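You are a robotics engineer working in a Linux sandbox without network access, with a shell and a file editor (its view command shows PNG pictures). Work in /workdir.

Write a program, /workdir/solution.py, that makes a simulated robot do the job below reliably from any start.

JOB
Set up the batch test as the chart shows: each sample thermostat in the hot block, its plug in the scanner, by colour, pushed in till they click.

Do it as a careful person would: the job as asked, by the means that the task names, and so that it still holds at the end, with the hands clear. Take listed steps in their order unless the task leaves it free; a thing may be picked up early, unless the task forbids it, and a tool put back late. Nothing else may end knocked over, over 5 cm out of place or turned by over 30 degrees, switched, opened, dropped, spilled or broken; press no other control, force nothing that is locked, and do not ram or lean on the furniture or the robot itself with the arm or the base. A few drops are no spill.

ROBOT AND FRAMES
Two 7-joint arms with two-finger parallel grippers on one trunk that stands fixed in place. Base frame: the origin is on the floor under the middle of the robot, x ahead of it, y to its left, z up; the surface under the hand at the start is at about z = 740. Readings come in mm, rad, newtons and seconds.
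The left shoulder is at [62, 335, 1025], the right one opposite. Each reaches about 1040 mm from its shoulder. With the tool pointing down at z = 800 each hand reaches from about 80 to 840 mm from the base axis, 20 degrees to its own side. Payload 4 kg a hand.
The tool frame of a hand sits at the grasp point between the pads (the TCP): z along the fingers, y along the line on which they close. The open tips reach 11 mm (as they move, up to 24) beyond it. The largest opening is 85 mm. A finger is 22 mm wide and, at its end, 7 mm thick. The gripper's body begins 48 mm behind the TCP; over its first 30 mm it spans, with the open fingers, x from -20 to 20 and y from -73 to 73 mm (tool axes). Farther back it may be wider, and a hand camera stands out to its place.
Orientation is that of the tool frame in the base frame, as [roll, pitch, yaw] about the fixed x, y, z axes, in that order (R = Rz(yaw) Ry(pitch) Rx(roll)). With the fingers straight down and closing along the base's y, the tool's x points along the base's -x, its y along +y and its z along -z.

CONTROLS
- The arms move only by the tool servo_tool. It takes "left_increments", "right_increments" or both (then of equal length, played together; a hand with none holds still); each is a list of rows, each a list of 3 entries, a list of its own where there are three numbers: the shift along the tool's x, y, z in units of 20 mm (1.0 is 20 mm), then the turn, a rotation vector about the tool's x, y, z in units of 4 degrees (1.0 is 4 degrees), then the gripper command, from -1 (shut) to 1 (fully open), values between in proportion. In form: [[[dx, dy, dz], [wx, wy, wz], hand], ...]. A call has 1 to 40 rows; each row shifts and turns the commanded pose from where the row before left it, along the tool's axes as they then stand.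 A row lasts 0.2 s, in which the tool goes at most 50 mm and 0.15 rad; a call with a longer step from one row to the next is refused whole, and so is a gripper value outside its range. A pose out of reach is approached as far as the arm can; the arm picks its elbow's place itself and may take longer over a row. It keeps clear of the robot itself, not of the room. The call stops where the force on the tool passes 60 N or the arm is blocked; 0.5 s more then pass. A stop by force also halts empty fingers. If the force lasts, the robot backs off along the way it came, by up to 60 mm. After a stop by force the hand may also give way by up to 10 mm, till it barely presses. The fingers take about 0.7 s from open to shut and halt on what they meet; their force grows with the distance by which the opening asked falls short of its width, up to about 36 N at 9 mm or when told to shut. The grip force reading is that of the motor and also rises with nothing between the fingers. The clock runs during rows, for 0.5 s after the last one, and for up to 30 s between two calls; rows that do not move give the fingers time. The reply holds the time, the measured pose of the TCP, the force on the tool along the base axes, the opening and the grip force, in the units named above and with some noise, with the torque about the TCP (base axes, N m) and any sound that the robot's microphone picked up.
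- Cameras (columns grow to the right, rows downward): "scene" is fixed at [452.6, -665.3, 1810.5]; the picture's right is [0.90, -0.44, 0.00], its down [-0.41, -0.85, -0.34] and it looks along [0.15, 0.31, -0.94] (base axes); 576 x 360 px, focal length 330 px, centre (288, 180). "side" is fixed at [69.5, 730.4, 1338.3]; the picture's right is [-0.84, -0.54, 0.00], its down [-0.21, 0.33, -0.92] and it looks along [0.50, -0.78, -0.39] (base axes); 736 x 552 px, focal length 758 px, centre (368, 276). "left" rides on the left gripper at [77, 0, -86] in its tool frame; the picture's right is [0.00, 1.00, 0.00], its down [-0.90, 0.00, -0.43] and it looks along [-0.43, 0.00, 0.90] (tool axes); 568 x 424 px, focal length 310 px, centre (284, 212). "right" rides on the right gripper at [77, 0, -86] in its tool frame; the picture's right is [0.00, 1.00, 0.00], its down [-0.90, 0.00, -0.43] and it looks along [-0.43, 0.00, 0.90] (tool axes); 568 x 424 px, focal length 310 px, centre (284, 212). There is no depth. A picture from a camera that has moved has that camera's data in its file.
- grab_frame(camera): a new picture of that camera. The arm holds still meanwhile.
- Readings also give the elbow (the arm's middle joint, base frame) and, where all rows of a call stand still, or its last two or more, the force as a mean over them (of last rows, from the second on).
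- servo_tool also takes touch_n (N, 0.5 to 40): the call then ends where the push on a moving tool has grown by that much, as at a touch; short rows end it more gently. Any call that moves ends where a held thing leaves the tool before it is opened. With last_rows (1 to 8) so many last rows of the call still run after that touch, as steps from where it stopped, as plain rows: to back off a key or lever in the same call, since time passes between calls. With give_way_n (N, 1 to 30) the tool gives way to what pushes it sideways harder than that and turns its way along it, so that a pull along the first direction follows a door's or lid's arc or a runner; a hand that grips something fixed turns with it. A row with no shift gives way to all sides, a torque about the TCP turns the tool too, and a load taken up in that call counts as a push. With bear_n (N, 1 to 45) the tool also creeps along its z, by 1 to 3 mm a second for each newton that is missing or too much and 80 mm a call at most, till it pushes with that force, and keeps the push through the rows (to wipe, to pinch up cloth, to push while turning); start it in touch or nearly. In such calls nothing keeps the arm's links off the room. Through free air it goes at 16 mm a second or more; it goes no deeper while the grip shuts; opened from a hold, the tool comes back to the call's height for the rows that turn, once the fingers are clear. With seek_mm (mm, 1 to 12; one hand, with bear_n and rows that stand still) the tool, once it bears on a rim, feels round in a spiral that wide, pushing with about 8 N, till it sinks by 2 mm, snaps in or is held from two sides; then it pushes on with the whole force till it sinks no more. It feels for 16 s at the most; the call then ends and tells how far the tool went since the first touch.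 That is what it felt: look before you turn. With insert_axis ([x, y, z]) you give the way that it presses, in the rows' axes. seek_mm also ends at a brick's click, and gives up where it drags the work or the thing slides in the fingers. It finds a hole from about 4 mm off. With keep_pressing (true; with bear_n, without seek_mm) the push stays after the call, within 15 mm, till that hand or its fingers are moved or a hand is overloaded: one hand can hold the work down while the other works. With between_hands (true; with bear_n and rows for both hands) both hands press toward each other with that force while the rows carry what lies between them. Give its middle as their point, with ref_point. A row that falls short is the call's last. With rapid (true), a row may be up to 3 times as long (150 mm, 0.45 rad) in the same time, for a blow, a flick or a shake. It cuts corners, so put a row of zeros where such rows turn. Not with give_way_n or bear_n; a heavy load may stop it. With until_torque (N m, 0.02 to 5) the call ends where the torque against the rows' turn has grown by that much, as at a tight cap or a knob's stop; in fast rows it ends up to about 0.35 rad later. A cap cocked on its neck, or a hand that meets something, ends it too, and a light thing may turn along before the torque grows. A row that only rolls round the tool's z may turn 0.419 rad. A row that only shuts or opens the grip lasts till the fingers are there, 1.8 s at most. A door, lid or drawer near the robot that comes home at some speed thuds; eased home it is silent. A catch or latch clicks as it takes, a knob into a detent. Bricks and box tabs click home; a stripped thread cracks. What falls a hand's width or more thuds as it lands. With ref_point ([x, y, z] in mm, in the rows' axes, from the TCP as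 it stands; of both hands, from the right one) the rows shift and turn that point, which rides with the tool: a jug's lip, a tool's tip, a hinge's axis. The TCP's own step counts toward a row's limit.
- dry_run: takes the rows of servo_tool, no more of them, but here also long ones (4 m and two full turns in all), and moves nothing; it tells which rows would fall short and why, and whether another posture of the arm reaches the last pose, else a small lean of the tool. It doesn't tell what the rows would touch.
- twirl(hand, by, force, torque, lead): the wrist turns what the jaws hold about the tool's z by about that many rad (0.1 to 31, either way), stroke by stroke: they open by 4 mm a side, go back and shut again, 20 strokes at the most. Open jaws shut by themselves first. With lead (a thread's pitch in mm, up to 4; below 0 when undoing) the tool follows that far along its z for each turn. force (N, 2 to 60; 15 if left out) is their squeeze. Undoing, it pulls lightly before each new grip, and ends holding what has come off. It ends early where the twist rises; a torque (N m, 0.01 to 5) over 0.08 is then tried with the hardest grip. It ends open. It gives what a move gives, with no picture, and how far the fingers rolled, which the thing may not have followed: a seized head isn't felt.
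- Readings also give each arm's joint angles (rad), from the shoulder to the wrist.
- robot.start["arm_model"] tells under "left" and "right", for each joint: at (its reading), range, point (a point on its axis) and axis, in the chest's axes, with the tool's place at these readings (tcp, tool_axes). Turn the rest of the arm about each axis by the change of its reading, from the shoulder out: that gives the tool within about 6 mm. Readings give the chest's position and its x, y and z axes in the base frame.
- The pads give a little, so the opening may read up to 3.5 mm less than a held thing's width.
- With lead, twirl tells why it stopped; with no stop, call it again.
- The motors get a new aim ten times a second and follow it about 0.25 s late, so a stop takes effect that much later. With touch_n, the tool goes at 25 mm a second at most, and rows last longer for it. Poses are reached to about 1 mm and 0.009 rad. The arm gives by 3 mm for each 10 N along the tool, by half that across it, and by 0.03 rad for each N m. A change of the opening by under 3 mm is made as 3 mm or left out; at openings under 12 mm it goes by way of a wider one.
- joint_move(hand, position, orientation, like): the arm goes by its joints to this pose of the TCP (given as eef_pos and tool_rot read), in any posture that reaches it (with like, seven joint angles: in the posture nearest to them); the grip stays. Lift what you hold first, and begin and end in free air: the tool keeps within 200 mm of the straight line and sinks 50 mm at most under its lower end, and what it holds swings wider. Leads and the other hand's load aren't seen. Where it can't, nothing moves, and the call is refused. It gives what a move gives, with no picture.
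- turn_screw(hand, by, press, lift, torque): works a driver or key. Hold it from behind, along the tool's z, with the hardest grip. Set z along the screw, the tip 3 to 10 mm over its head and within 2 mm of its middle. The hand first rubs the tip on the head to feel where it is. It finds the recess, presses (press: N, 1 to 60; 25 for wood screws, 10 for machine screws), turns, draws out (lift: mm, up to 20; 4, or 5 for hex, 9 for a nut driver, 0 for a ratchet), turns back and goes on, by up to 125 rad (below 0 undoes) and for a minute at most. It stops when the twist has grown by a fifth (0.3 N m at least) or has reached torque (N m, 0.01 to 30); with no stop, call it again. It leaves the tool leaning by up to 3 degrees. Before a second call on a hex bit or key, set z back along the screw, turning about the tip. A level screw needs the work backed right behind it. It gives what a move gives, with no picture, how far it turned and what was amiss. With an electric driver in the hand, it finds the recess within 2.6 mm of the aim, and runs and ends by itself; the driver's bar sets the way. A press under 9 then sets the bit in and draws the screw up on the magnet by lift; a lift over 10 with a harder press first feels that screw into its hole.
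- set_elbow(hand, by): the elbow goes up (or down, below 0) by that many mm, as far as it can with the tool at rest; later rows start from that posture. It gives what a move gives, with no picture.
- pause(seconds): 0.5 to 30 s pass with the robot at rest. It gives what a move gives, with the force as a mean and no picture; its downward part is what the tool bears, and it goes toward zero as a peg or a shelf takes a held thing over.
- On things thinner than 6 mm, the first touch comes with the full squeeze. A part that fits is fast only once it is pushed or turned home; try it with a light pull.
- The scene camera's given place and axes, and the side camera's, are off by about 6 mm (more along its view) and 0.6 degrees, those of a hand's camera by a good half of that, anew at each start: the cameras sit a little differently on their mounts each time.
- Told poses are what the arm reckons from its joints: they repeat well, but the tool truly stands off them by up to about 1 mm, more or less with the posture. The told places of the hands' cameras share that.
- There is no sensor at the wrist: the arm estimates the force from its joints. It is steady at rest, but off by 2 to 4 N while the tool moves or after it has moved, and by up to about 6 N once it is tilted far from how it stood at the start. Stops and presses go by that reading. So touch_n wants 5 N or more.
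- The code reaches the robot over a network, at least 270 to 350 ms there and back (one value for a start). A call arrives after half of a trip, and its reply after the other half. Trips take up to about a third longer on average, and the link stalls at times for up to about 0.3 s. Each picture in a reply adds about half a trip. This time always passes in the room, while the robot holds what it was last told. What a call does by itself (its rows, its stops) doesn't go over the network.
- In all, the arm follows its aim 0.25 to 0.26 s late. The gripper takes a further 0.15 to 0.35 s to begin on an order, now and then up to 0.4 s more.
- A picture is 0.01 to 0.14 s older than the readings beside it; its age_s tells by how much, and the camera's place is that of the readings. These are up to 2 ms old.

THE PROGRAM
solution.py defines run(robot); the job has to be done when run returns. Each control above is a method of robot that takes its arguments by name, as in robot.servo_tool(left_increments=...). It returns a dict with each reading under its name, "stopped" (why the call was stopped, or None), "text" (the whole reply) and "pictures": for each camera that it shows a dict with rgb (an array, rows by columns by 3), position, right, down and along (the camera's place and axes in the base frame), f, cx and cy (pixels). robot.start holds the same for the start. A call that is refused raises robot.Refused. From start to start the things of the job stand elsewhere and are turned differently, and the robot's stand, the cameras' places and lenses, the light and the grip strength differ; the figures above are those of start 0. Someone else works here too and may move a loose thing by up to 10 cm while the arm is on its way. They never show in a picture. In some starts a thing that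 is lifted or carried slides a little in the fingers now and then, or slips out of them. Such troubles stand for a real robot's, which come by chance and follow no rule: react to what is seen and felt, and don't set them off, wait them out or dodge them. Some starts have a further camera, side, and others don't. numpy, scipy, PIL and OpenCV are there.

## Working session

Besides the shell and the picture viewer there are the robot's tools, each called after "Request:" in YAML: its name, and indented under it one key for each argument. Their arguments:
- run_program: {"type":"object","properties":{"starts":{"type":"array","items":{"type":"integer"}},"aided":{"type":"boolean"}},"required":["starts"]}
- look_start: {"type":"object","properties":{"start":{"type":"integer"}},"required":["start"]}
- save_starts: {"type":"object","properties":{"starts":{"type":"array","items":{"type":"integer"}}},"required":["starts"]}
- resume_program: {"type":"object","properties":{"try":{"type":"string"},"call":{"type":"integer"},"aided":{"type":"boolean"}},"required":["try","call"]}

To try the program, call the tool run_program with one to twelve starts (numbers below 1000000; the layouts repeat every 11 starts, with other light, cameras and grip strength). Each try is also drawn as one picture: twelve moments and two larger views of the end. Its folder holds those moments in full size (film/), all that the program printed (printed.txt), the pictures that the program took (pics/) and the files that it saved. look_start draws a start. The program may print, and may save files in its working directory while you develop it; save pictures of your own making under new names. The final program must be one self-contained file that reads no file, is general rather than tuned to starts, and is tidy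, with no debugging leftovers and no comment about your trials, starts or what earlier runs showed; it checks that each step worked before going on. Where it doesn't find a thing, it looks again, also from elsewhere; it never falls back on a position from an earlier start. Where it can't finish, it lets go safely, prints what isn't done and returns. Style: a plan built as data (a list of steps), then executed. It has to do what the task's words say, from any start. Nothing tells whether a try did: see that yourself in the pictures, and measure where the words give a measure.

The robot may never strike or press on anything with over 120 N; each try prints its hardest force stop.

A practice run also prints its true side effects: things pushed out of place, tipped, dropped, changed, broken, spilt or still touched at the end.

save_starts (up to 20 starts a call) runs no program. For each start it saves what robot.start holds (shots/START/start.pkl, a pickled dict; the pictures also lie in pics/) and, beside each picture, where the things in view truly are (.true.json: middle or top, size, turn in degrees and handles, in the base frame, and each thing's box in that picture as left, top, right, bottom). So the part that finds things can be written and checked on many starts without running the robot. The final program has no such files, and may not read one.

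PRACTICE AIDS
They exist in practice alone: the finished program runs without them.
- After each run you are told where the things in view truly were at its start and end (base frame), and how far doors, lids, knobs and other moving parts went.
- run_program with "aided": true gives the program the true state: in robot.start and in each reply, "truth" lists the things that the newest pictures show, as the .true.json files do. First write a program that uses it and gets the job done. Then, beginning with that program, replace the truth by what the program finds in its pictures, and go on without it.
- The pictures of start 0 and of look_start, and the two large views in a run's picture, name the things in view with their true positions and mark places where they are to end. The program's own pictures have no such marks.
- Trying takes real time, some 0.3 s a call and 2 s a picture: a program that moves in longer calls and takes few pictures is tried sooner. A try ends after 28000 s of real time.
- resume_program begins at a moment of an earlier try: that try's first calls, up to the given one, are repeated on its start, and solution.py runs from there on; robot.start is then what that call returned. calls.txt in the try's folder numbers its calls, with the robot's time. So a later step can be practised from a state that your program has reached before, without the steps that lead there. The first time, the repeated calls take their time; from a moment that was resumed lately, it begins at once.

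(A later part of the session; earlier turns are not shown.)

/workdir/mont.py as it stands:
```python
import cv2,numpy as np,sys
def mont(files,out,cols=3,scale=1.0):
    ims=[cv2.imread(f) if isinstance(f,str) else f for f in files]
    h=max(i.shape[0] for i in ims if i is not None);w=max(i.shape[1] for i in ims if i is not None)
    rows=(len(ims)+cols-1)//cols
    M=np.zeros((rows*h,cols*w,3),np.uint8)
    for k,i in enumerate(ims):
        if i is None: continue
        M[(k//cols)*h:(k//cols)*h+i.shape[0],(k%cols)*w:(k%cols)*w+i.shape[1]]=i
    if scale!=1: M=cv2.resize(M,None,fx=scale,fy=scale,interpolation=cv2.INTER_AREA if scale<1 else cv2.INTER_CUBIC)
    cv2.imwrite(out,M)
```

```bash
cd /workdir && cat src/p5_job.py dev_tail.py view.py
```

```text
# ----------------------------------------------------------------------------- doing the job

SAFE_HEIGHT = BENCH_HEIGHT + 150
SURVEY_SPOTS = ((-110, -20), (-110, -300), (-70, -530), (90, -530), (-70, 240), (90, 250))
PUSH_LIMIT = 48.0

Step = namedtuple("Step", "action name")


def view_of(target, distance, heading, tilt):
    """The tool's pose from which its camera sees a place just ahead of the fingers."""
    rotation = hand_down(heading, tilt)
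    sight = rotation @ rot(1, 0.15) @ CAMERA_LOOK
    return frame(target - distance * sight - rotation @ CAMERA_MOUNT, rotation)


def parking_place(hand):
    side = 1 if hand == "left" else -1
    return frame((330, side * 600, 1060), hand_down(side * 0.4, 0))


class Job:
    """The actions that the plan is made of."""

    def __init__(self, robot):
        self.robot, self.bench = robot, None
        self.arms = {hand: Arm(robot, hand) for hand in HANDS}
        self.mounts = {hand: np.zeros(6) for hand in HANDS}
        self.views, self.calibrated, self.parked, self.working = [], set(), set(), "right"

    # ------------------------------------------------------------------ getting about

    def hands(self):
        """Both hands, the one at work first."""
        return sorted(HANDS, key=lambda hand: hand != self.working)

    def travel(self, hand, pose):
        """Bring an empty hand to a pose, over the top of everything, with the other one out of the way."""
        for other in HANDS:
            if other != hand:
                self.park(other)
        self.parked.discard(hand)
        self.working = hand
        self.fly(self.arms[hand], pose)
        return self.arms[hand]

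    def fly(self, arm, pose):
        def raised(low):
            high = shifted(low, (0, 0, max(0, SAFE_HEIGHT - low[2, 3])))
            if self.bench is None:
                return [high]
            return [high, shifted(high, -max(0, self.bench.spot(low)[0]) * self.bench.panels["plug"][:3, 0])]

        arm.ask_opening(FULL_OPENING)
        leaving, arriving = raised(arm.aim), raised(pose)[::-1]
        way = [pose] if np.linalg.norm(pose[:2, 3] - arm.aim[:2, 3]) < 50 else leaving + arriving + [pose]
        if not arm.can_follow(way):
            arm.move(*leaving)
            arm.swing_to(arriving[0])
            way = arriving + [pose]
        stopped = arm.move(*way)
        if stopped:
            raise Trouble(f"the {arm.hand} hand did not get to its place: {stopped}")

    def park(self, hand):
        if hand not in self.parked:
            self.fly(self.arms[hand], parking_place(hand))
            self.parked.add(hand)

    # ------------------------------------------------------------------ looking

    def find_boxes(self):
        """Place the boxes roughly, from whichever cameras show them."""
        guesses = guess_station([Picture(data) for data in self.robot.start["pictures"].values()])
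        for hand in HANDS:
            self.arms[hand].swing_to(parking_place(hand))
            self.parked.add(hand)
        self.bench = Bench(guesses[0][1])

    def calibrate(self, hand):
        """Measure the boxes' places, and how the hand's camera sits, from several sides."""
        if hand in self.calibrated:
            return
        bench, count = self.bench, 0
        kinds = sorted(KINDS, key=lambda kind: np.linalg.norm(bench.panels[kind][:3, 3] - SHOULDERS[hand]))
        for kind in kinds if not self.calibrated else kinds[:1]:
            panel = bench.panels[kind]
            for swing, tilts in ((55, (30, 45)), (20, (55, 45)), (-20, (55, 45)), (-55, (30, 45)), (0, (15, 25, 35))):
                poses = [view_of(apply(panel, (0, y, 80)), 200, yaw_of(panel) + np.radians(swing), np.radians(tilt))
                         for y in (0, 50, -50) for tilt in tilts]
                pose = next((pose for pose in poses if in_reach(hand, [pose])), None)
                if pose is not None and (kind == kinds[0] or abs(swing) == 20):
                    self.views.append((hand, self.travel(hand, pose).picture()))
                    count += 1
        for search in (16, 6, 3):
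            bench.panels, self.mounts, marks, misfit = adjust_station(self.views, bench.panels, self.mounts, search)
            print("calibration", hand, count, marks, round(misfit, 2), np.round(self.mounts[hand], 1),
                  [np.round([*panel[:3, 3], np.degrees(yaw_of(panel))], 2) for panel in bench.panels.values()])
        if misfit > 0.8 or min(marks.values()) < 8:
            raise Trouble("the labels of the boxes are not where the fixed cameras put them")
        self.calibrated.add(hand)

    def look_from(self, hand, pose):
        self.calibrate(hand)
        return self.bench.note(self.travel(hand, pose).picture().correct(self.mounts[hand]))

    def look_at(self, x, y, distance, swing=0.0):
        """Look down on a spot of the bench; returns the loose ends in view."""
        target = self.bench.place(x, y, 0)[:3, 3]
        for tilt, hand in itertools.product((20, 30, 40, 50), self.hands()):
            heading = np.arctan2(*(target - SHOULDERS[hand])[1::-1])
            pose = view_of(target, distance, heading + swing, np.radians(tilt))
            if in_reach(hand, [pose]) and self.bench.room(apply(pose, hand_points(FULL_OPENING))) > 25:
                return self.look_from(hand, pose)
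        return {}

    def survey(self):
        self.calibrate("right")
        for x, y in SURVEY_SPOTS:
            self.look_at(x, y, 300)

    def search(self, name):
        """Look for a loose end, first where its cord would let it lie, then everywhere and from other sides."""
        partner = (name[0], other_kind(name[1]))
        if name in self.bench.ends:
            return
        near = self.bench.spot(self.bench.socket(*name))
        spots = sorted(SURVEY_SPOTS, key=lambda spot: np.hypot(spot[0] + 100, spot[1] - near[1]))
        for swing, (x, y) in itertools.product((0.0, 0.8, -0.8), spots):
            if name in self.look_at(x, y, 300 if swing == 0 else 240, swing):
                return
        raise Trouble("it is nowhere to be seen")

    # ------------------------------------------------------------------ handling an end

    def line_up(self, name):
        """Hover over the end that is to be moved next, until a look from there confirms the move."""
        move = None
        for _ in range(6):
            self.search(name)
            previous, move = move, self.bench.next_move(name, self.hands())
            if move is None:
                raise Trouble("no hand can get at it")
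            if (previous and previous.hand == move.hand and previous.end[:2] == move.end[:2] and move.end[:2] in seen
                    and np.linalg.norm(previous.tool[:3, 3] - move.tool[:3, 3]) < 35
                    and np.linalg.norm(turn_between(previous.tool, move.tool)) < 0.5):
                return move
            seen = self.look_from(move.hand, shifted(move.tool, (0, 0, HOVER)))
            if move.end[:2] not in seen:
                x, y, _, _ = self.bench.spot(move.end.pose)
                self.bench.ends.pop(move.end[:2], None)
                self.look_at(x, y, 280)
        raise Trouble("it does not stay in sight")

    def pick_up(self, move):
        """Grip the end and lift it a little.  Returns the move with the grip as it came out."""
        arm, shape = self.arms[move.hand], SHAPES[move.end.kind]
        way = [move.tool] + carried(move, move.route)
        if not arm.can_follow(way):
            arm.swing_to(shifted(move.tool, (0, 0, HOVER)))
            if not arm.can_follow(way):
                raise Trouble("the arm could not carry it")
        arm.ask_opening(move.opening)
        arm.move(shifted(move.tool, (0, 0, 40)), step=10)
        arm.move(shifted(move.tool, (0, 0, 14)), step=15) or arm.move(move.tool, step=4, touch_n=8)
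        if arm.pose[2, 3] > move.tool[2, 3] + 2.5:
            raise Trouble("the fingers met something on the way down")
        arm.set_opening(0)
        if not (shape.height - 2.5 < arm.opening < (shape.width + 1.5 if move.home else 45)):
            raise Trouble(f"the fingers shut to {arm.opening:.1f} mm on it")
        centred = (inverse(arm.pose) @ move.end.pose)[1, 3]
        return move._replace(tool=shifted(arm.pose, centred * arm.pose[:3, 1]))

    def carry(self, move):
        arm = self.arms[move.hand]
        arm.move(carried(move, move.route)[0], step=20)
        arm.picture()
        stopped = arm.move(*carried(move, move.route[1:]), step=20, turn=0.1)
        if stopped or arm.opening < 6:
            raise Trouble(f"on the way: {stopped or 'it slipped out'}")

    def push_home(self, move):
        """Push the held end into its socket until it clicks."""
        arm, shape = self.arms[move.hand], SHAPES[move.end.kind]
        socket = self.bench.socket(*move.end[:2])
        home = carried(move, [socket @ frame((0, 0, 0.3))])[0]
        arm.clicked = False
        arm.picture()
        arm.move(shifted(home, -(shape.nose + 2) * socket[:3, 0]), step=3)
        arm.move(shifted(home, -(shape.nose - 4) * socket[:3, 0]), step=2, loaded=True)
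        for _ in range(16):
            offset, force = socket[:3, :3].T @ (arm.pose[:3, 3] - home[:3, 3]), socket[:3, :3].T @ arm.force
            print("   push", np.round(offset, 1), np.round(force, 1), arm.opening, arm.clicked)
            if arm.clicked or -force[0] > PUSH_LIMIT or offset[0] > 3 or (offset[0] < 1 - shape.nose and -force[0] > 20):
                break
            ease = np.sign(force[1:]) * np.maximum(np.abs(force[1:]) - 2, 0) / 5
            arm.move(shifted(arm.aim, socket[:3, :3] @ (3, *np.clip(ease, -1.5, 1.5))), step=2, loaded=True)
        arm.move(arm.pose, step=5, loaded=True)
        if not arm.clicked:
            arm.picture()
            raise Trouble("it did not click")

    def let_go(self, arm, kind):
        arm.set_opening(max(arm.opening, SHAPES[kind].width) + 10)
        arm.move(arm.aim @ frame((0, 0, -25)), shifted(arm.aim @ frame((0, 0, -25)), (0, 0, 30)), step=15)

    def plug_in(self, colour, kind):
        name = (colour, kind)
        for _ in range(4):
            move = self.line_up(name)
            print(name, "move", move.hand, move.end[:2], "home" if move.home else "aside", np.round(self.bench.spot(move.end.pose), 2),
                  "tilt %.0f" % np.degrees(np.arccos(-move.tool[2, 2])), "swing %.0f" % np.degrees(wrap(yaw_of(move.tool) - yaw_of(move.end.pose))),
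                  "opening %.0f" % move.opening, np.round(self.bench.spot(move.route[-1]), 2))
            try:
                move = self.pick_up(move)
                self.carry(move)
                if move.home:
                    self.push_home(move)
            finally:
                self.let_go(self.arms[move.hand], move.end.kind)
            if move.home:
                self.bench.plugged.add(name)
                del self.bench.ends[name]
                self.look_from(move.hand, view_of(self.bench.socket(*name)[:3, 3], 200, yaw_of(self.bench.panels[kind]), np.radians(30)))
                return
            self.bench.ends[move.end[:2]] = move.end._replace(pose=shifted(move.route[-1], (0, 0, -1.5)))
        raise Trouble("it found no place to be taken from")


def run(robot):
    job = Job(robot)
    job.find_boxes()
    job.survey()
    todo = [(name, 0) for name in itertools.product(COLOURS, KINDS)]
    while todo:
        todo.sort(key=lambda entry: job.bench.awkwardness(entry[0]) + 400 * entry[1])
        print("order", [(name[0][0] + name[1][0], round(job.bench.awkwardness(name))) for name, _ in todo])
        name, failures = todo.pop(0)
        try:
            job.plug_in(*name)
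        except Trouble as trouble:
            print("TROUBLE", name, trouble)
            if failures < 1:
                todo.append((name, failures + 1))
    for hand in HANDS:
        job.park(hand)


# ============================================================================= development only
import pickle as _pickle, sys as _sys, traceback as _traceback
_plain_run = run


class _Logged:
    def __init__(self, robot):
        self._robot, self.start, self.Refused, self.n, self.pics, self.log = robot, robot.start, robot.Refused, 0, 0, []

    def __getattr__(self, name):
        def call(**k):
            reply = getattr(self._robot, name)(**k)
            self.n += 1
            names, f = [], _sys._getframe(1)
            while f and f.f_code.co_name != "run":
                names.append(f.f_code.co_name); f = f.f_back
            self.log.append((self.n, name, names[::-1], k, {a: b for a, b in reply.items() if a not in ("pictures", "text")}))
            hand = k.get("hand") or k.get("camera") or ("left" if "left_increments" in k else "right")
            if name == "dry_run":
                if "every row" not in reply["text"]:
                    print("   .%d dry_run" % self.n, names[1], reply["text"][:260])
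            elif name == "grab_frame":
                self.pics += 1
                pic = dict(reply["pictures"][k["camera"]]); pic["state"] = self.log[-1][4]; pic["names"] = names; pic["hand"] = hand
                job = _JOB[0]
                if job.bench is not None:
                    pic["job"] = dict(panels=job.bench.panels, mounts=job.mounts, plugged=set(job.bench.plugged), ends={a: tuple(b) for a, b in job.bench.ends.items()})
                pic["rgb"] = cv2.imencode(".png", np.asarray(pic["rgb"]))[1]
                _pickle.dump(pic, open("p%03d.pkl" % self.n, "wb"))
                print("   .%d picture" % self.n, hand, "/".join(names[::-1][:4]), reply.get("time"))
            elif reply.get("stopped") or reply.get("heard") or name == "joint_move" or "pick_up" in names[:3] and "set_opening" in names:
                print("   .%d" % self.n, name, hand, "/".join(names[::-1]), reply.get("time"), reply.get(hand + "_eef_pos"), reply.get(hand + "_opening"),
                      reply.get(hand + "_joint angles") if name == "joint_move" else reply.get(hand + "_wrist_force"), str(reply.get("stopped"))[:150], reply.get("heard"))
            return reply
        return call


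_JOB = []
_plain_init = Job.__init__


def _init(self, robot):
    _JOB[:] = [self]
    _plain_init(self, robot)


Job.__init__ = _init


def run(robot):
    np.set_printoptions(suppress=True, linewidth=200)
    logged = _Logged(robot)
    try:
        _plain_run(logged)
    except Exception:
        print(_traceback.format_exc())
    finally:
        _pickle.dump(logged.log, open("log.pkl", "wb"))
"""view.py RUN n n n ... [--raw] [--crop] : montage of logged pictures with detections"""
from lib import *
import pickle,sys,glob
from mont import mont
from t5 import draw
def load(run,n):
    p=pickle.load(open(glob.glob(f'runs/{run}*/p{n:03d}.pkl')[0],'rb')); p['rgb']=cv2.imdecode(p['rgb'],1); return p
def log(run): return pickle.load(open(glob.glob(f'runs/{run}*/log.pkl')[0],'rb'))
def picture(run,n,L=None):
    p=load(run,n); h=p['hand']; L=L or log(run)
    st=[e[4] for e in L[:n] if h+'_eef_pos' in e[4]][-1]
    pic=Picture(p,frame(st[h+'_eef_pos'],Rotation.from_euler('xyz',st[h+'_tool_rot']).as_matrix()),st[h+'_opening'])
    if 'job' in p: pic.correct(p['job']['mounts'][h])
    return pic,p
def numbers(run): return sorted(int(f.split('/')[-1][1:-4]) for f in glob.glob(f'runs/{run}*/p[0-9]*.pkl'))
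if __name__=='__main__':
    run=sys.argv[1]; out=[]; L=log(run)
    for n in [int(a) for a in sys.argv[2:] if a.isdigit()]:
        pic,p=picture(run,n,L)
        if '--raw' in sys.argv: im=pic.rgb[...,::-1].astype(np.uint8).copy()
        else:
            sc=Scene(pic,p['job']['panels'],p['job']['plugged']); im=draw(pic,sc.find_ends(),sc)
        if '--crop' in sys.argv: im=cv2.resize(im[130:342,142:426],None,fx=2,fy=2,interpolation=cv2.INTER_CUBIC)
        cv2.putText(im,'%d %s'%(n,p['names'][1]),(5,15),0,.5,(255,255,255)); out.append(im)
    mont(out,'v/a.png',3 if len(out)!=4 else 2)
```

View /workdir/start0/pics/000_scene.png

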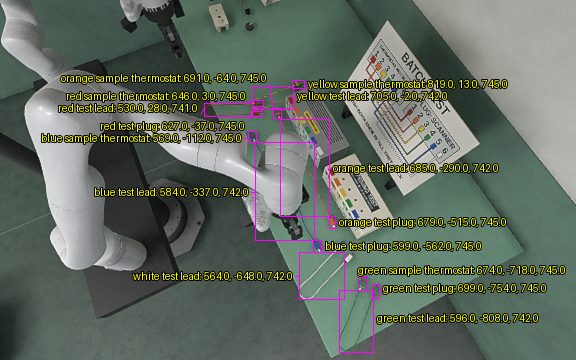

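```bash
cd /workdir && ls runs && ls runs/008_start12 | head -80 && cat t5.py mont.py t6.py t10.py && nproc && free -g
```

```text
002_start0
003_start0
004_start0
006_start0
007_start0
007_start7
008_start12
008_start13
008_start16
008_start17
008_start20
008_start21
calls.txt
film
film.png
log.pkl
p005.pkl
p008.pkl
p011.pkl
p014.pkl
p017.pkl
p020.pkl
p023.pkl
p026.pkl
p029.pkl
p032.pkl
p035.pkl
p038.pkl
p043.pkl
p046.pkl
p049.pkl
p052.pkl
p055.pkl
p058.pkl
p061.pkl
p070.pkl
p072.pkl
p085.pkl
p088.pkl
p095.pkl
p097.pkl
p110.pkl
p115.pkl
p122.pkl
p124.pkl
p136.pkl
p141.pkl
p148.pkl
p150.pkl
p162.pkl
p165.pkl
p172.pkl
p180.pkl
p183.pkl
p190.pkl
p198.pkl
p201.pkl
p208.pkl
p218.pkl
p225.pkl
p231.pkl
p238.pkl
p240.pkl
p253.pkl
p256.pkl
p259.pkl
p266.pkl
p268.pkl
p281.pkl
p286.pkl
p293.pkl
p296.pkl
p309.pkl
p312.pkl
p315.pkl
p318.pkl
p325.pkl
p327.pkl
p340.pkl
p345.pkl
p352.pkl
p354.pkl
p367.pkl
p370.pkl
p373.pkl
p380.pkl
p382.pkl
p394.pkl
p397.pkl
p400.pkl
p407.pkl
p413.pkl
from lib import *
import pickle,json,time,sys
from mont import mont
np.set_printoptions(precision=1,suppress=True,linewidth=170)
def tool_of(p): 
    B=np.array([p['right'],p['down'],p['along']]).T
    Rm=B@np.array([[0,1,0],[-.903,0,-.43],[-.43,0,.903]]); return frame(p['position']-Rm@CAMERA_MOUNT,Rm)
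def draw(pic,ends,sc=None):
    im=pic.rgb[...,::-1].astype(np.uint8).copy()
    if sc is not None:
        cs,_=cv2.findContours(sc.hidden.astype(np.uint8),cv2.RETR_LIST,cv2.CHAIN_APPROX_NONE); cv2.drawContours(im,cs,-1,(255,255,0),1)
    for e in ends:
        s=SHAPES[e.kind]
        q=pic.project(apply(e.pose,[(-s.length,-s.width/2,s.height/2),(0,-s.width/2,s.height/2),(s.nose,0,0),(0,s.width/2,s.height/2),(-s.length,s.width/2,s.height/2)]))
        cv2.polylines(im,[(q*16).astype(np.int32)],True,(255,0,255),1,cv2.LINE_AA,4)
        cv2.putText(im,'%s%s %.2f'%(e.colour[0],e.kind[0],e.score),tuple((q[2]+[6,6]).astype(int)),0,.4,(0,255,255))
    return im
if __name__=='__main__':
    x=pickle.load(open('cal0.pkl','rb')); panels=both_panels(level_frame(724.5,-195.6,740,0))
    T={t['name'].split()[0]+t['name'].split()[-1]:t for t in json.load(open('shots/0/pics/000_left.true.json'))['things']}
    out=[]
    for f,h in [('002_start0/s001','left'),('002_start0/s003','left'),('002_start0/s004','left'),('002_start0/s009','right'),('002_start0/s010','right'),('002_start0/s012','right'),('003_start0/s019','right'),('003_start0/s021','right'),('004_start0/s001','right')]:
        p=pickle.load(open('runs/'+f+'.pkl','rb'))
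        pic=Picture(p,tool_of(p),p['state'][h+'_opening']).correct(x[:6] if h=='right' else x[7:13])
        t=time.time(); sc=Scene(pic,panels); ends=sc.find_ends(); print(f,'%.1f'%(time.time()-t))
        for e in ends:
            if e.colour+e.kind in T:
                t=T[e.colour+e.kind]; s=SHAPES[e.kind]
                print('  ',e.colour,e.kind,'%.2f'%e.score,apply(inverse(e.pose),t['centre'])-[(s.nose-s.length)/2,0,0],'%.1f'%np.degrees(wrap(yaw_of(e.pose)-np.radians(t['yaw']+90))))
        out.append(draw(pic,ends,sc))
    mont(out,'v/a.png',3)
import cv2,numpy as np,sys
def mont(files,out,cols=3,scale=1.0):
    ims=[cv2.imread(f) if isinstance(f,str) else f for f in files]
    h=max(i.shape[0] for i in ims if i is not None);w=max(i.shape[1] for i in ims if i is not None)
    rows=(len(ims)+cols-1)//cols
    M=np.zeros((rows*h,cols*w,3),np.uint8)
    for k,i in enumerate(ims):
        if i is None: continue
        M[(k//cols)*h:(k//cols)*h+i.shape[0],(k%cols)*w:(k%cols)*w+i.shape[1]]=i
    if scale!=1: M=cv2.resize(M,None,fx=scale,fy=scale,interpolation=cv2.INTER_AREA if scale<1 else cv2.INTER_CUBIC)
    cv2.imwrite(out,M)
from lib import *
import pickle,json,glob
np.set_printoptions(precision=0,suppress=True,linewidth=170)
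P={0:(724.5,-195.6,0),1:(725,52,0),2:(585,-438,-45),5:(585,-438,-45),3:(656,-368,-45),8:(656,-368,-45),4:(724,153,0),9:(724,153,0),6:(725,102,0),7:(725,102,0),10:(725,102,0)}
for i in list(range(11))+[11,22]:
    x,y,a=P[i%11]; pan=level_frame(x,y,740,np.radians(a))
    T={}
    for f in glob.glob(f'shots/{i}/pics/*.true.json'):
        for t in json.load(open(f))['things']: T[t['name']]=t
    print('start',i,P[i%11])
    for c in COLOURS:
        s=''
        for k in KINDS:
            for n,t in T.items():
                if n.startswith(c) and n.endswith(k):
                    q=apply(inverse(pan),t['centre']); p=np.array(t['centre'])
                    s+='  %s (%5.0f %5.0f %3.0f) yaw %5.0f dL %4.0f dR %4.0f'%(k[0],*q,np.degrees(wrap(np.radians(t['yaw']+90-a))),np.hypot(p[0]-60,p[1]-330),np.hypot(p[0]-60,p[1]+330))
        if s: print('  %-7s'%c,s)
print([n for n in T])
from lib import *
import pickle,json,glob,time,sys
np.set_printoptions(precision=0,suppress=True,linewidth=170)
P={0:(724.5,-195.6,0),1:(725,52,0),2:(585,-438,-45),5:(585,-438,-45),3:(656,-368,-45),8:(656,-368,-45),4:(724,153,0),9:(724,153,0),6:(725,102,0),7:(725,102,0),10:(725,102,0)}
def bench_of(i):
    x,y,a=P[i%11]; b=Bench(level_frame(x,y,740,np.radians(a)))
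    for f in glob.glob(f'shots/{i}/pics/*.true.json'):
        for t in json.load(open(f))['things']:
            c,k=t['name'].split()[0],t['name'].split()[-1]
            if k in KINDS:
                s=SHAPES[k]; b.ends[c,k]=End(c,k,level_frame(*t['centre'][:2],740+s.height/2,np.radians(t['yaw']+90))@frame(((s.length-s.nose)/2,0,0)),1)
    return b
if __name__=='__main__':
  for i in range(11):
    b=bench_of(i); hands=['right','left']; t0=time.time(); out=[]
    todo=list(b.ends)
    while todo:
        todo.sort(key=b.awkwardness); name=todo.pop(0)
        for _ in range(4):
            m=b.next_move(name,hands)
            if m is None: out.append('!!'+name[0][0]+name[1][0]); break
            hands.sort(key=lambda h:h!=m.hand)
            s='%s%s:%s%.0f'%(m.end.colour[0],m.end.kind[0],m.hand[0].upper(),np.degrees(np.arccos(-m.tool[2,2])))
            o=(m.end.colour,other_kind(m.end.kind))
            if o in b.ends:
                pose=b.ends[o].pose; place=apply(pose,(-10,0,0)); yaw=yaw_of(pose)
                for p in between([m.end.pose]+m.route,15,1):
                    pull=(p[:3,3]-place)*(1,1,0); L=np.linalg.norm(pull)
                    if L>CORD_SPAN+1: place=place+pull*(1-CORD_SPAN/L); yaw=np.arctan2(-pull[1],-pull[0])
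                b.ends[o]=b.ends[o]._replace(pose=level_frame(*place,yaw)@frame((10,0,0)))
            if m.home: out.append(s); b.plugged.add(name); del b.ends[name]; break
            q=b.spot(m.route[-1]); p=b.spot(m.end.pose)
            out.append('['+s+' sw%.0f (%.0f,%.0f)->(%.0f,%.0f,%.0f)]'%(np.degrees(wrap(yaw_of(m.tool)-yaw_of(m.end.pose))),p[0],p[1],q[0],q[1],np.degrees(q[3])))
            b.ends[m.end[:2]]=m.end._replace(pose=shifted(m.route[-1],(0,0,-1.5)))
    print(i,'%.1fs'%(time.time()-t0),' '.join(out))
2
               total        used        free      shared  buff/cache   available
Mem:               3           0           3           0           0           3
Swap:              0           0           0
```

```bash
cd /workdir && python3 t6.py | head -70; for s in 12 17; do ls runs/008_start$s/film; done; cat runs/008_start12/printed.txt | grep -v "push \[" | cut -c1-230 | head -150
```

```text
start 0 (724.5, -195.6, 0)
  red       t (  -78   199   5) yaw   -23 dL  671 dR  674  p (  -98   159   5) yaw   -23 dL  675 dR  638
  orange    t (  -34   132   5) yaw    88 dL  744 dR  685  p (  -46  -319   5) yaw   -92 dL 1047 dR  646
  yellow    t (   94   209   5) yaw    -3 dL  823 dR  833  p (   90   165   5) yaw    -3 dL  837 dR  812
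  green     t (  -50  -522   5) yaw    39 dL 1215 dR  726  p (  -26  -558   5) yaw    38 dL 1258 dR  767
  blue      t ( -156    84   5) yaw    94 dL  674 dR  554  p ( -126  -366   5) yaw   -86 dL 1042 dR  587
start 1 (725, 52, 0)
  red       t (  -92   188   5) yaw    -2 dL  580 dR  808  p (  -96   145   5) yaw    -2 dL  584 dR  776
  orange    t (  -44    92   5) yaw    92 dL  648 dR  781  p (  -31  -359   5) yaw   -88 dL  899 dR  634
  yellow    t (  -52   309   5) yaw    -5 dL  614 dR  924  p (  -58   265   5) yaw    -5 dL  607 dR  887
  green     t (   -2  -527   5) yaw    39 dL 1043 dR  679  p (   24  -562   5) yaw    39 dL 1086 dR  712
  blue      t ( -100    98   5) yaw    81 dL  593 dR  741  p ( -169  -349   5) yaw   -99 dL  799 dR  497
start 2 (585, -438, -45)
  red       t (  -53   196   5) yaw    -1 dL  862 dR  630  p (  -57   151   5) yaw    -1 dL  858 dR  593
  orange    t (  -42    38   5) yaw    82 dL  882 dR  524  p ( -105  -409   5) yaw   -98 dL  996 dR  361
  yellow    t (   17   233   5) yaw    -4 dL  933 dR  703  p (   11   190   5) yaw    -4 dL  926 dR  667
  green     t (  -59  -534   5) yaw    34 dL 1109 dR  456  p (  -37  -571   5) yaw    33 dL 1150 dR  495
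  blue      t ( -202   110   5) yaw    99 dL  715 dR  473  p ( -132  -337   5) yaw   -81 dL  933 dR  319
start 3 (656, -368, -45)
  red       t (  139   194   5) yaw   -18 dL 1061 dR  832  p (  124   153   5) yaw   -18 dL 1042 dR  792
  orange    t (  -69    57   5) yaw    91 dL  847 dR  590  p (  -62  -395   5) yaw   -89 dL  972 dR  386
  yellow    t (   30   235   5) yaw   -13 dL  959 dR  790  p (   18   192   5) yaw   -13 dL  941 dR  750
  green     t (   91  -565   5) yaw    17 dL 1191 dR  566  p (  101  -607   5) yaw    17 dL 1222 dR  589
  blue      t ( -122    57   5) yaw    85 dL  794 dR  557  p ( -165  -393   5) yaw   -96 dL  882 dR  283
start 4 (724, 153, 0)
  red       t (  106   193   5) yaw    32 dL  770 dR 1025  p (  128   155   5) yaw    32 dL  792 dR 1017
  orange    t (  -90    75   5) yaw    90 dL  583 dR  801  p (  -64  -370   5) yaw   -87 dL  812 dR  611
  yellow    t (   15   324   5) yaw   -12 dL  695 dR 1055  p (    4   282   5) yaw   -12 dL  676 dR 1016
  green     t (  -18  -535   5) yaw     9 dL  961 dR  648  p (  -13  -578   5) yaw     9 dL  997 dR  658
  blue      t (  -40    76   5) yaw    78 dL  632 dR  838  p ( -133  -366   5) yaw  -102 dL  759 dR  544
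start 5 (585, -438, -45)
  red       t (  -91   173   6) yaw     6 dL  823 dR  588  p (  -88   130   5) yaw     6 dL  828 dR  557
  orange    t ( -112    77   5) yaw    91 dL  807 dR  501  p ( -105  -375   5) yaw   -89 dL  977 dR  352
  yellow    t (  107   236   5) yaw    10 dL 1024 dR  768  p (  113   192   5) yaw    10 dL 1028 dR  743
  green     t (  137  -515   5) yaw    -7 dL 1256 dR  625  p (  129  -558   5) yaw    -7 dL 1273 dR  634
  blue      t ( -172    62   5) yaw    95 dL  751 dR  451  p ( -135  -390   5) yaw   -85 dL  960 dR  327
start 6 (725, 102, 0)
  red       t (   83   257   5) yaw    26 dL  749 dR 1017  p (  101   217   5) yaw    26 dL  766 dR 1004
  orange    t ( -107    44   5) yaw    92 dL  588 dR  733  p (  -89  -407   5) yaw   -88 dL  857 dR  577
  yellow    t (    0   245   5) yaw    33 dL  665 dR  949  p (   22   207   5) yaw    33 dL  687 dR  938
  green     t (   62  -510   5) yaw   -35 dL 1036 dR  731  p (   35  -545   5) yaw   -35 dL 1043 dR  709
  blue      t ( -156    50   5) yaw    87 dL  539 dR  701  p ( -181  -401   5) yaw   -93 dL  794 dR  485
start 7 (725, 102, 0)
  red       t (  -53   201   5) yaw    14 dL  613 dR  880  p (  -44   158   5) yaw    14 dL  625 dR  857
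  orange    t ( -114    71   5) yaw    90 dL  573 dR  746  p ( -118  -380   5) yaw   -91 dL  818 dR  549
  yellow    t ( -117   190   5) yaw     9 dL  549 dR  829  p ( -113   146   5) yaw     9 dL  558 dR  799
  green     t (  158  -480   5) yaw   -26 dL 1086 dR  824  p (  137  -518   5) yaw   -26 dL 1095 dR  807
  blue      t ( -170    54   5) yaw    86 dL  525 dR  694  p ( -201  -397   5) yaw   -94 dL  778 dR  465
start 8 (656, -368, -45)
  red       t (   54   209   5) yaw    25 dL  978 dR  785  p (   70   169   5) yaw    25 dL  990 dR  766
  orange    t (  -71    66   5) yaw    89 dL  844 dR  595  p (  -78  -383   5) yaw   -93 dL  953 dR  371
  yellow    t (  145   316   5) yaw   -37 dL 1088 dR  926  p (  117   283   5) yaw   -37 dL 1054 dR  883
  green     t (  -54  -508   5) yaw     0 dL 1038 dR  410  p (  -57  -552   5) yaw     0 dL 1061 dR  422
  blue      t ( -127   132   5) yaw   100 dL  790 dR  616  p (  -42  -309   5) yaw   -79 dL  953 dR  415
start 9 (724, 153, 0)
  red       t (   59   213   5) yaw    -3 dL  724 dR 1004  p (   54   169   5) yaw    -3 dL  718 dR  970
  orange    t (  -70   135   5) yaw    90 dL  595 dR  857  p (  -73  -317   5) yaw   -90 dL  770 dR  614
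  yellow    t (  -65   326   5) yaw    34 dL  617 dR 1007  p (  -42   288   5) yaw    34 dL  632 dR  991
  green     t (  -69  -535   5) yaw   -10 dL  928 dR  597  p (  -81  -578   5) yaw    -9 dL  954 dR  591
  blue      t ( -151    87   5) yaw    91 dL  521 dR  767  p ( -142  -364   5) yaw   -89 dL  752 dR  535
start 10 (725, 102, 0)
  red       t (  150   222   5) yaw    -3 dL  815 dR 1045  p (  145   178   5) yaw    -4 dL  812 dR 1014
  orange    t ( -114   115   5) yaw    92 dL  562 dR  776  p (  -99  -337   5) yaw   -88 dL  800 dR  574
  yellow    t (   -5   323   5) yaw   -12 dL  667 dR 1003  p (  -16   281   5) yaw   -12 dL  651 dR  964
  green     t (  -46  -527   5) yaw   -34 dL  976 dR  626  p (  -72  -563   5) yaw   -34 dL  989 dR  607
  blue      t ( -148    39   5) yaw    94 dL  550 dR  699  p ( -116  -412   5) yaw   -86 dL  843 dR  549
start 11 (724.5, -195.6, 0)
  red       t (  -78   199   5) yaw   -23 dL  671 dR  674  p (  -98   159   5) yaw   -23 dL  675 dR  638
  orange    t (  -34   132   5) yaw    88 dL  744 dR  685  p (  -46  -319   5) yaw   -92 dL 1047 dR  646
  yellow    t (   94   209   5) yaw    -3 dL  823 dR  833  p (   90   165   5) yaw    -3 dL  837 dR  812
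00_0s.png
01_28s.png
02_66s.png
03_96s.png
04_121s.png
05_168s.png
06_217s.png
07_307s.png
08_379s.png
09_468s.png
10_648s.png
11_690s.png
00_0s.png
01_40s.png
02_79s.png
03_109s.png
04_159s.png
05_225s.png
06_313s.png
07_439s.png
08_601s.png
09_702s.png
10_822s.png
11_958s.png
   .1 joint_move left find_boxes/swing_to 8.8 [330.1, 600.3, 1060.7] 85.2 [-0.752, 0.178, 0.042, 1.614, -0.007, 1.347, 0.393] None None
   .2 joint_move right find_boxes/swing_to 15.9 [330.1, -600.0, 1060.1] 85.2 [-0.738, 0.18, 0.066, 1.613, -0.016, 1.351, 0.408] None None
   .5 picture right survey/calibrate/picture None
   .8 picture right survey/calibrate/picture None
   .11 picture right survey/calibrate/picture None
   .14 picture right survey/calibrate/picture None
   .17 picture right survey/calibrate/picture None
   .20 picture right survey/calibrate/picture None
   .23 picture right survey/calibrate/picture None
calibration right 7 {'thermostat': 33, 'plug': 46} 0.45 [-2.2  2.8  3.2  3.9  2.3 -1.2] [array([724.48,  55.16, 738.62,  -0.29]), array([ 724.5 , -224.44,  738.62,   -0.25])]
calibration right 7 {'thermostat': 33, 'plug': 47} 0.46 [-2.1  2.8  3.3  4.   2.1 -1.1] [array([724.48,  55.14, 738.64,  -0.3 ]), array([ 724.51, -224.46,  738.64,   -0.26])]
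calibration right 7 {'thermostat': 33, 'plug': 47} 0.46 [-2.1  2.8  3.3  4.   2.1 -1.1] [array([724.48,  55.14, 738.64,  -0.3 ]), array([ 724.51, -224.46,  738.64,   -0.26])]
   .26 picture right survey/look_at/look_from/picture None
   .29 picture right survey/look_at/look_from/picture None
   .32 picture right survey/look_at/look_from/picture None
   .35 picture right survey/look_at/look_from/picture None
   .38 picture right survey/look_at/look_from/picture None
   .43 picture left survey/look_at/look_from/calibrate None
   .46 picture left survey/look_at/look_from/calibrate None
   .49 picture left survey/look_at/look_from/calibrate None
   .52 picture left survey/look_at/look_from/calibrate None
   .55 picture left survey/look_at/look_from/calibrate None
calibration left 5 {'thermostat': 65, 'plug': 47} 0.34 [-1.   2.4  4.5  4.4  4.1  0.8] [array([724.54,  54.93, 738.68,  -0.08]), array([ 724.56, -224.58,  738.68,   -0.08])]
calibration left 5 {'thermostat': 72, 'plug': 47} 0.35 [-1.   1.5  3.9  2.6  4.9 -0.2] [array([724.56,  54.78, 739.31,  -0.01]), array([ 724.66, -224.66,  739.31,   -0.04])]
calibration left 5 {'thermostat': 71, 'plug': 47} 0.35 [-0.9  1.6  4.   2.7  4.3 -0.4] [array([724.57,  54.78, 739.27,   0.  ]), array([ 724.66, -224.66,  739.27,   -0.02])]
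   .58 picture left survey/look_at/look_from/picture None
order [('rp', 343), ('bt', 378), ('wt', 413), ('yp', 428), ('gt', 434), ('op', 474), ('bp', 518), ('ot', 684), ('yt', 2671), ('gp', 2677), ('wp', 2951), ('rt', 3444)]
   .61 picture left plug_in/line_up/look_from/picture None
('red', 'plug') move left ('red', 'plug') home [-89.59 141.73   5.5   -0.06] tilt 20 swing 0 opening 27 [ -16.88 -184.43   45.     -0.  ]
   .62 dry_run pick_up left hand would fall short: row 4, 5 (row 4: joint 7 at its end (1 is at the shoulder); short by 70.0 mm and 0.0 rad; another posture of the arm reaches the last pose)
   .63 joint_move left plug_in/pick_up/swing_to 114.0 [613.7, 197.6, 836.4] 85.2 [0.281, 0.649, 0.009, 1.758, 0.187, 0.398, -0.375] None None
   .68 servo_tool left plug_in/pick_up/set_opening/move 120.7 [612.9, 198.0, 767.2] 12.8 [1.1, -0.8, -0.3] None None
   .70 picture left plug_in/carry/picture None
   .72 picture left plug_in/push_home/picture None
   .79 servo_tool left plug_in/push_home/move 138.2 [701.7, -130.5, 807.1] 12.8 [-16.1, 4.7, 2.1] None snap
   .85 picture left plug_in/look_from/picture None
order [('bt', 377), ('wt', 413), ('yp', 429), ('gt', 434), ('op', 478), ('bp', 518), ('rt', 600), ('ot', 682), ('yt', 2672), ('gp', 2677), ('wp', 2951)]
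   .88 picture left plug_in/line_up/look_from/picture None
('blue', 'thermostat') move left ('blue', 'thermostat') home [-98.69  98.69   5.     1.42] tilt 20 swing 0 opening 32 [-19. -63.  45.   0.]
   .93 servo_tool left plug_in/pick_up/set_opening/move 157.6 [623.0, 131.8, 766.9] 18.0 [0.6, 1.2, 0.6] None None
   .95 picture left plug_in/carry/picture None
   .97 picture left plug_in/push_home/picture None
   .104 servo_tool left plug_in/push_home/move 174.5 [701.1, -8.7, 807.6] 18.0 [-14.4, 4.7, 3.8] None snap
   .110 picture left plug_in/look_from/picture None
order [('bp', 300), ('rt', 300), ('ot', 381), ('wt', 413), ('yp', 429), ('gt', 434), ('op', 478), ('yt', 2672), ('gp', 2677), ('wp', 2951)]
   .115 picture right plug_in/line_up/look_from/picture None
('blue', 'plug') move right ('blue', 'plug') home [-167.78 -348.2     5.5    -1.71] tilt 20 swing 0 opening 27 [ -16.95 -336.43   45.     -0.  ]
   .120 servo_tool right plug_in/pick_up/set_opening/move 199.2 [560.9, -272.5, 766.4] 12.8 [0.9, 0.6, 1.3] None None
   .122 picture right plug_in/carry/picture None
   .124 picture right plug_in/push_home/picture None
   .130 servo_tool right plug_in/push_home/move 214.3 [703.3, -282.5, 806.7] 12.8 [-13.6, -2.0, 3.6] None snap
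   .136 picture right plug_in/look_from/picture None
order [('rt', 300), ('ot', 381), ('wt', 414), ('yp', 429), ('op', 477), ('gt', 734), ('yt', 2672), ('gp', 2677), ('wp', 2951)]
   .141 picture left plug_in/line_up/look_from/picture None
('red', 'thermostat') move left ('red', 'thermostat') home [-95.98 174.74   5.     1.37] tilt 20 swing 0 opening 32 [-19. 105.  45.   0.]
   .146 servo_tool left plug_in/pick_up/set_opening/move 238.1 [624.4, 208.0, 766.5] 18.0 [1.7, 1.3, -0.9] None None
   .148 picture left plug_in/carry/picture None
   .150 picture left plug_in/push_home/picture None
   .156 servo_tool left plug_in/push_home/move 252.6 [702.0, 159.8, 806.8] 18.0 [-7.8, 0.1, 2.4] None snap
   .162 picture left plug_in/look_from/picture None
order [('ot', 381), ('wt', 414), ('yp', 429), ('op', 478), ('gt', 734), ('yt', 2672), ('gp', 2677), ('wp', 2951)]
   .165 picture left plug_in/line_up/look_from/picture None
('orange', 'thermostat') move left ('orange', 'thermostat') aside [-44.4   93.96   5.     1.59] tilt 15 swing -60 opening 62 [-80.    -6.04   6.5    1.59]
   .170 servo_tool left plug_in/pick_up/set_opening/move 270.7 [678.0, 135.9, 768.9] 18.0 [1.6, 2.4, 2.7] None None
   .172 picture left plug_in/carry/picture None
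   .180 picture right plug_in/line_up/look_from/picture None
   .183 picture right plug_in/line_up/look_from/picture None
('orange', 'thermostat') move right ('orange', 'plug') aside [ -30.77 -336.8     5.5    -1.47] tilt 15 swing 60 opening 61 [-120.   -336.8     7.     -1.47]
   .188 servo_tool right plug_in/pick_up/set_opening/move 302.8 [687.3, -267.8, 766.9] 13.3 [-5.1, -4.4, 2.6] None None
   .190 picture right plug_in/carry/picture None
   .194 dry_run fly right hand would fall short: row 5, 6, 7 (row 5: joint 7 at its end (1 is at the shoulder); short by 78.0 mm and 0.506 rad; another posture of the arm reaches the last pose)
   .196 joint_move right plug_in/line_up/look_from/travel/fly/swing_to 320.3 [644.9, 27.2, 890.4] 84.8 [0.271, 0.96, -0.346, 0.935, -0.035, 1.121, 1.148] None None
   .198 picture right plug_in/line_up/look_from/picture None
   .201 picture right plug_in/line_up/look_from/picture None
('orange', 'thermostat') move right ('orange', 'thermostat') aside [-71.6    0.44   5.     0.31] tilt 25 swing -20 opening 45 [-120.     40.44    6.5     0.31]
   .206 servo_tool right plug_in/pick_up/set_opening/move 335.7 [636.2, 51.8, 767.3] 18.0 [0.4, 1.3, 1.4] None None
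   .208 picture right plug_in/carry/picture None
TROUBLE ('orange', 'thermostat') the right hand did not get to its place: the hand fell short
order [('op', 360), ('wt', 410), ('yp', 429), ('ot', 208), ('gt', 734), ('wp', 2655), ('yt', 2672), ('gp', 2677)]
TROUBLE ('orange', 'plug') the right hand did not get to its place: the hand fell short
order [('wt', 410), ('yp', 429), ('ot', 208), ('gt', 734), ('op', 360), ('wp', 2655), ('yt', 2672), ('gp', 2677)]
   .218 picture right plug_in/line_up/look_from/picture None
('white', 'thermostat') move right ('white', 'plug') aside [  56.97 -510.47    5.5     0.33] tilt 15 swing 0 opening 27 [-100.   -550.47    7.      0.33]
   .223 servo_tool right plug_in/pick_up/set_opening/move 364.7 [762.1, -462.1, 766.0] 12.8 [0.2, 0.9, 0.4] None None
   .225 picture right plug_in/carry/picture None
   .231 picture right plug_in/line_up/look_from/picture None
('white', 'thermostat') move right ('white', 'thermostat') home [  41.22 -469.31    5.      0.37] tilt 20 swing 0 opening 32 [ -19. -105.   45.    0.]
   .236 servo_tool right plug_in/pick_up/set_opening/move 384.3 [745.3, -422.4, 767.5] 18.0 [1.1, -1.3, 0.8] None None
   .238 picture right plug_in/carry/picture None
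   .240 picture right plug_in/push_home/picture None
   .247 servo_tool right plug_in/push_home/move 403.7 [702.9, -50.4, 808.0] 18.0 [-11.4, -1.3, 2.1] None snap
   .253 picture right plug_in/look_from/picture None
order [('wp', 0), ('yp', 429), ('gt', 435), ('ot', 208), ('op', 360), ('yt', 2672), ('gp', 2678)]
   .256 picture right plug_in/line_up/look_from/picture None
   .259 picture right plug_in/line_up/look_from/picture None
('white', 'plug') move right ('white', 'plug') home [-123.4  -433.18    5.5    -0.85] tilt 20 swing 0 opening 27 [ -16.97 -374.43   45.     -0.  ]
   .264 servo_tool right plug_in/pick_up/set_opening/move 428.1 [586.8, -362.3, 767.3] 12.8 [-0.2, -0.6, 1.0] None None
   .266 picture right plug_in/carry/picture None
   .268 picture right plug_in/push_home/picture None
   .275 servo_tool right plug_in/push_home/move 443.3 [702.1, -320.4, 807.8] 12.8 [-15.9, -2.6, 3.4] None snap
   .281 picture right plug_in/look_from/picture None
order [('yp', 429), ('gp', 478), ('ot', 205), ('op', 446), ('gt', 900), ('yt', 2672)]
   .286 picture left plug_in/line_up/look_from/picture None
('yellow', 'plug') move left ('yellow', 'plug') home [-51.28 262.28   5.5   -0.11] tilt 35 swing 0 opening 27 [ -16.91 -260.43   45.     -0.  ]
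   .291 servo_tool left plug_in/pick_up/set_opening/move 467.0 [647.2, 319.8, 766.8] 13.3 [1.6, -2.1, -0.4] None None
   .293 picture left plug_in/carry/picture None
   .296 picture left plug_in/push_home/picture None
   .303 servo_tool left plug_in/push_home/move 488.8 [697.7, -207.0, 807.9] 13.3 [-13.6, 4.4, 4.5] None snap
   .309 picture left plug_in/look_from/picture None
order [('yt', 0), ('gp', 478), ('ot', 204), ('op', 367), ('gt', 900)]
   .312 picture left plug_in/line_up/look_from/picture None
   .315 picture left plug_in/line_up/look_at/look_from None
   .318 picture left plug_in/line_up/look_from/picture None
('yellow', 'thermostat') move left ('yellow', 'thermostat') home [-161.87   73.66    5.      1.34] tilt 20 swing 0 opening 32 [-19.  21.  45.   0.]
   .323 servo_tool left plug_in/pick_up/set_opening/move 517.1 [557.3, 107.3, 766.9] 18.0 [1.6, 3.7, -0.6] None None
   .325 picture left plug_in/carry/picture None
   .327 picture left plug_in/push_home/picture None
   .334 servo_tool left plug_in/push_home/move 533.3 [702.5, 75.3, 807.5] 18.0 [-11.4, 2.9, 2.9] None snap
   .340 picture left plug_in/look_from/picture None
order [('gp', 478), ('op', 368), ('ot', 372), ('gt', 900)]
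   .345 picture right plug_in/line_up/look_from/picture None
('green', 'plug') move right ('green', 'plug') home [  28.95 -559.43    5.5     0.68] tilt 20 swing 0 opening 27 [ -16.93 -298.43   45.     -0.  ]
   .350 servo_tool right plug_in/pick_up/set_opening/move 557.1 [736.3, -517.8, 766.5] 13.3 [1.3, -0.5, 0.4] None None
   .352 picture right plug_in/carry/picture None
   .354 picture right plug_in/push_home/picture None
   .361 servo_tool right plug_in/push_home/move 576.0 [702.9, -244.5, 806.5] 12.8 [-15.8, -1.3, 3.9] None snap
   .367 picture right plug_in/look_from/picture None
order [('gt', 0), ('ot', 374), ('op', 527)]
   .370 picture right plug_in/line_up/look_from/picture None
   .373 picture right plug_in/line_up/look_from/picture None
('green', 'thermostat') move right ('green', 'thermostat') home [  -2.7  -527.47    5.     -0.52] tilt 20 swing 0 opening 32 [-19. -21.  45.   0.]
   .378 servo_tool right plug_in/pick_up/set_opening/move 599.2 [703.0, -462.1, 767.4] 18.0 [-0.2, 0.0, 1.1] None None
   .380 picture right plug_in/carry/picture None
   .382 picture right plug_in/push_home/picture None
   .388 servo_tool right plug_in/push_home/move 617.9 [702.0, 33.6, 807.8] 18.0 [-9.7, -3.4, 1.2] None snap
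   .394 picture right plug_in/look_from/picture None
order [('ot', 494), ('op', 526)]
   .397 picture right plug_in/line_up/look_from/picture None
   .400 picture right plug_in/line_up/look_from/picture None
('orange', 'thermostat') move right ('orange', 'thermostat') aside [-101.28   40.13    5.      0.28] tilt 15 swing 60 opening 62 [-80.    20.13   6.5    0.  ]
   .405 servo_tool right plug_in/pick_up/set_opening/move 642.2 [612.0, 88.7, 766.9] 36.0 [0.7, -0.1, -0.2] None None
   .406 servo_tool right plug_in/carry/move 643.8 [621.3, 86.0, 791.8] 1.2 [0.4, -0.1, -1.2] stopped in row 2 (right hand): the held thing left the tool; the commanded pose is now the measured one None
   .407 picture right plug_in/carry/picture None
TROUBLE ('orange', 'thermostat') on the way: it slipped out
order [('op', 527)]
   .413 picture right plug_in/line_up/look_from/picture None
   .416 picture right plug_in/line_up/look_from/picture None
   .419 picture right plug_in/line_up/look_from/picture None
   .422 picture right plug_in/line_up/look_from/picture None
   .425 picture right plug_in/line_up/look_from/picture None
```

View /workdir/runs/008_start12/film.png

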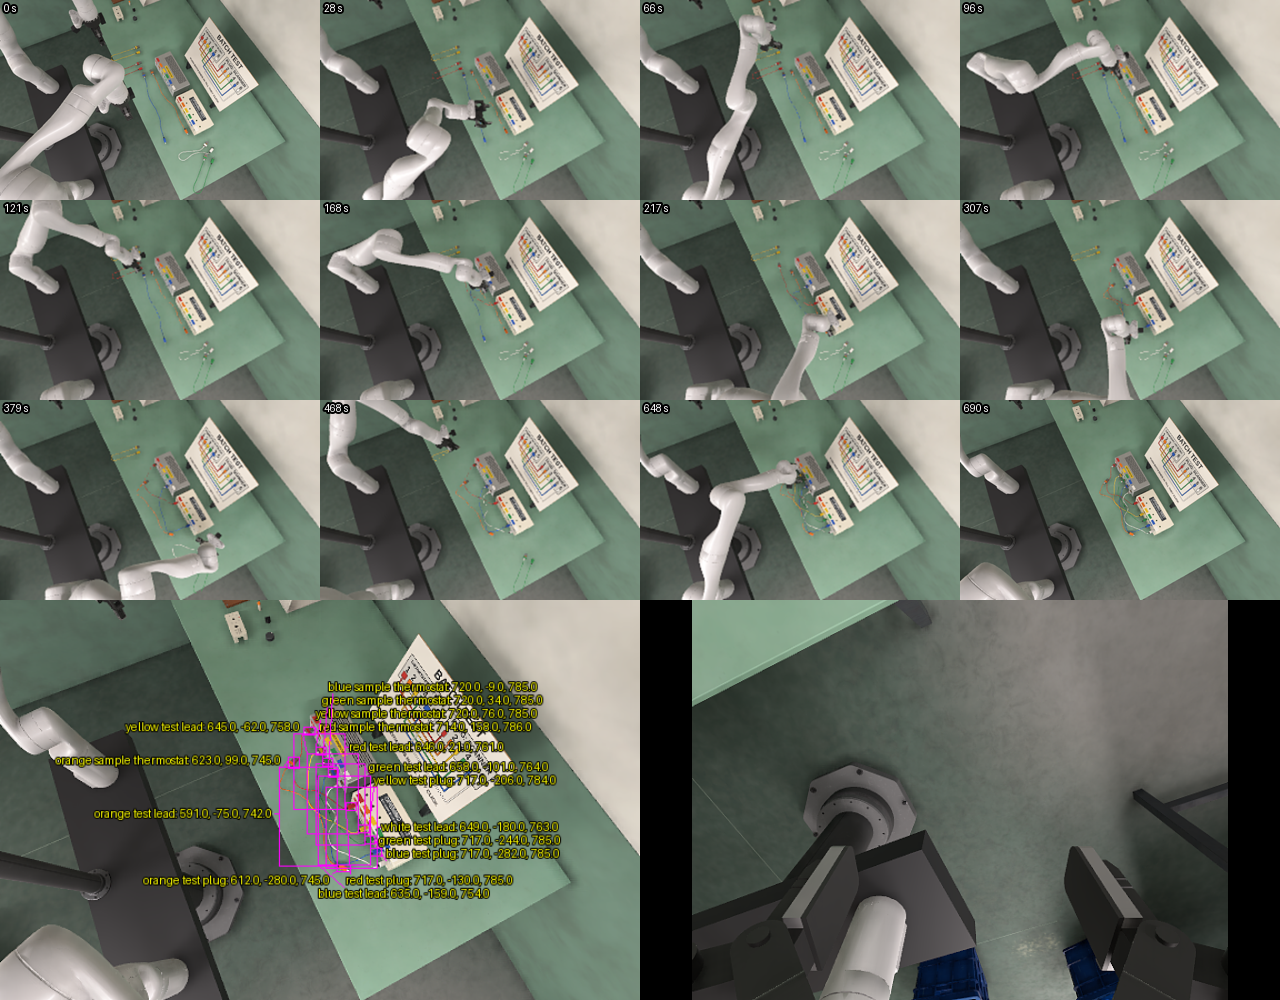

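```bash
cd /workdir && python3 view.py 008_start12 162 165 172 180 198 201 397 400 413 --raw
```

```text
(no output)
```

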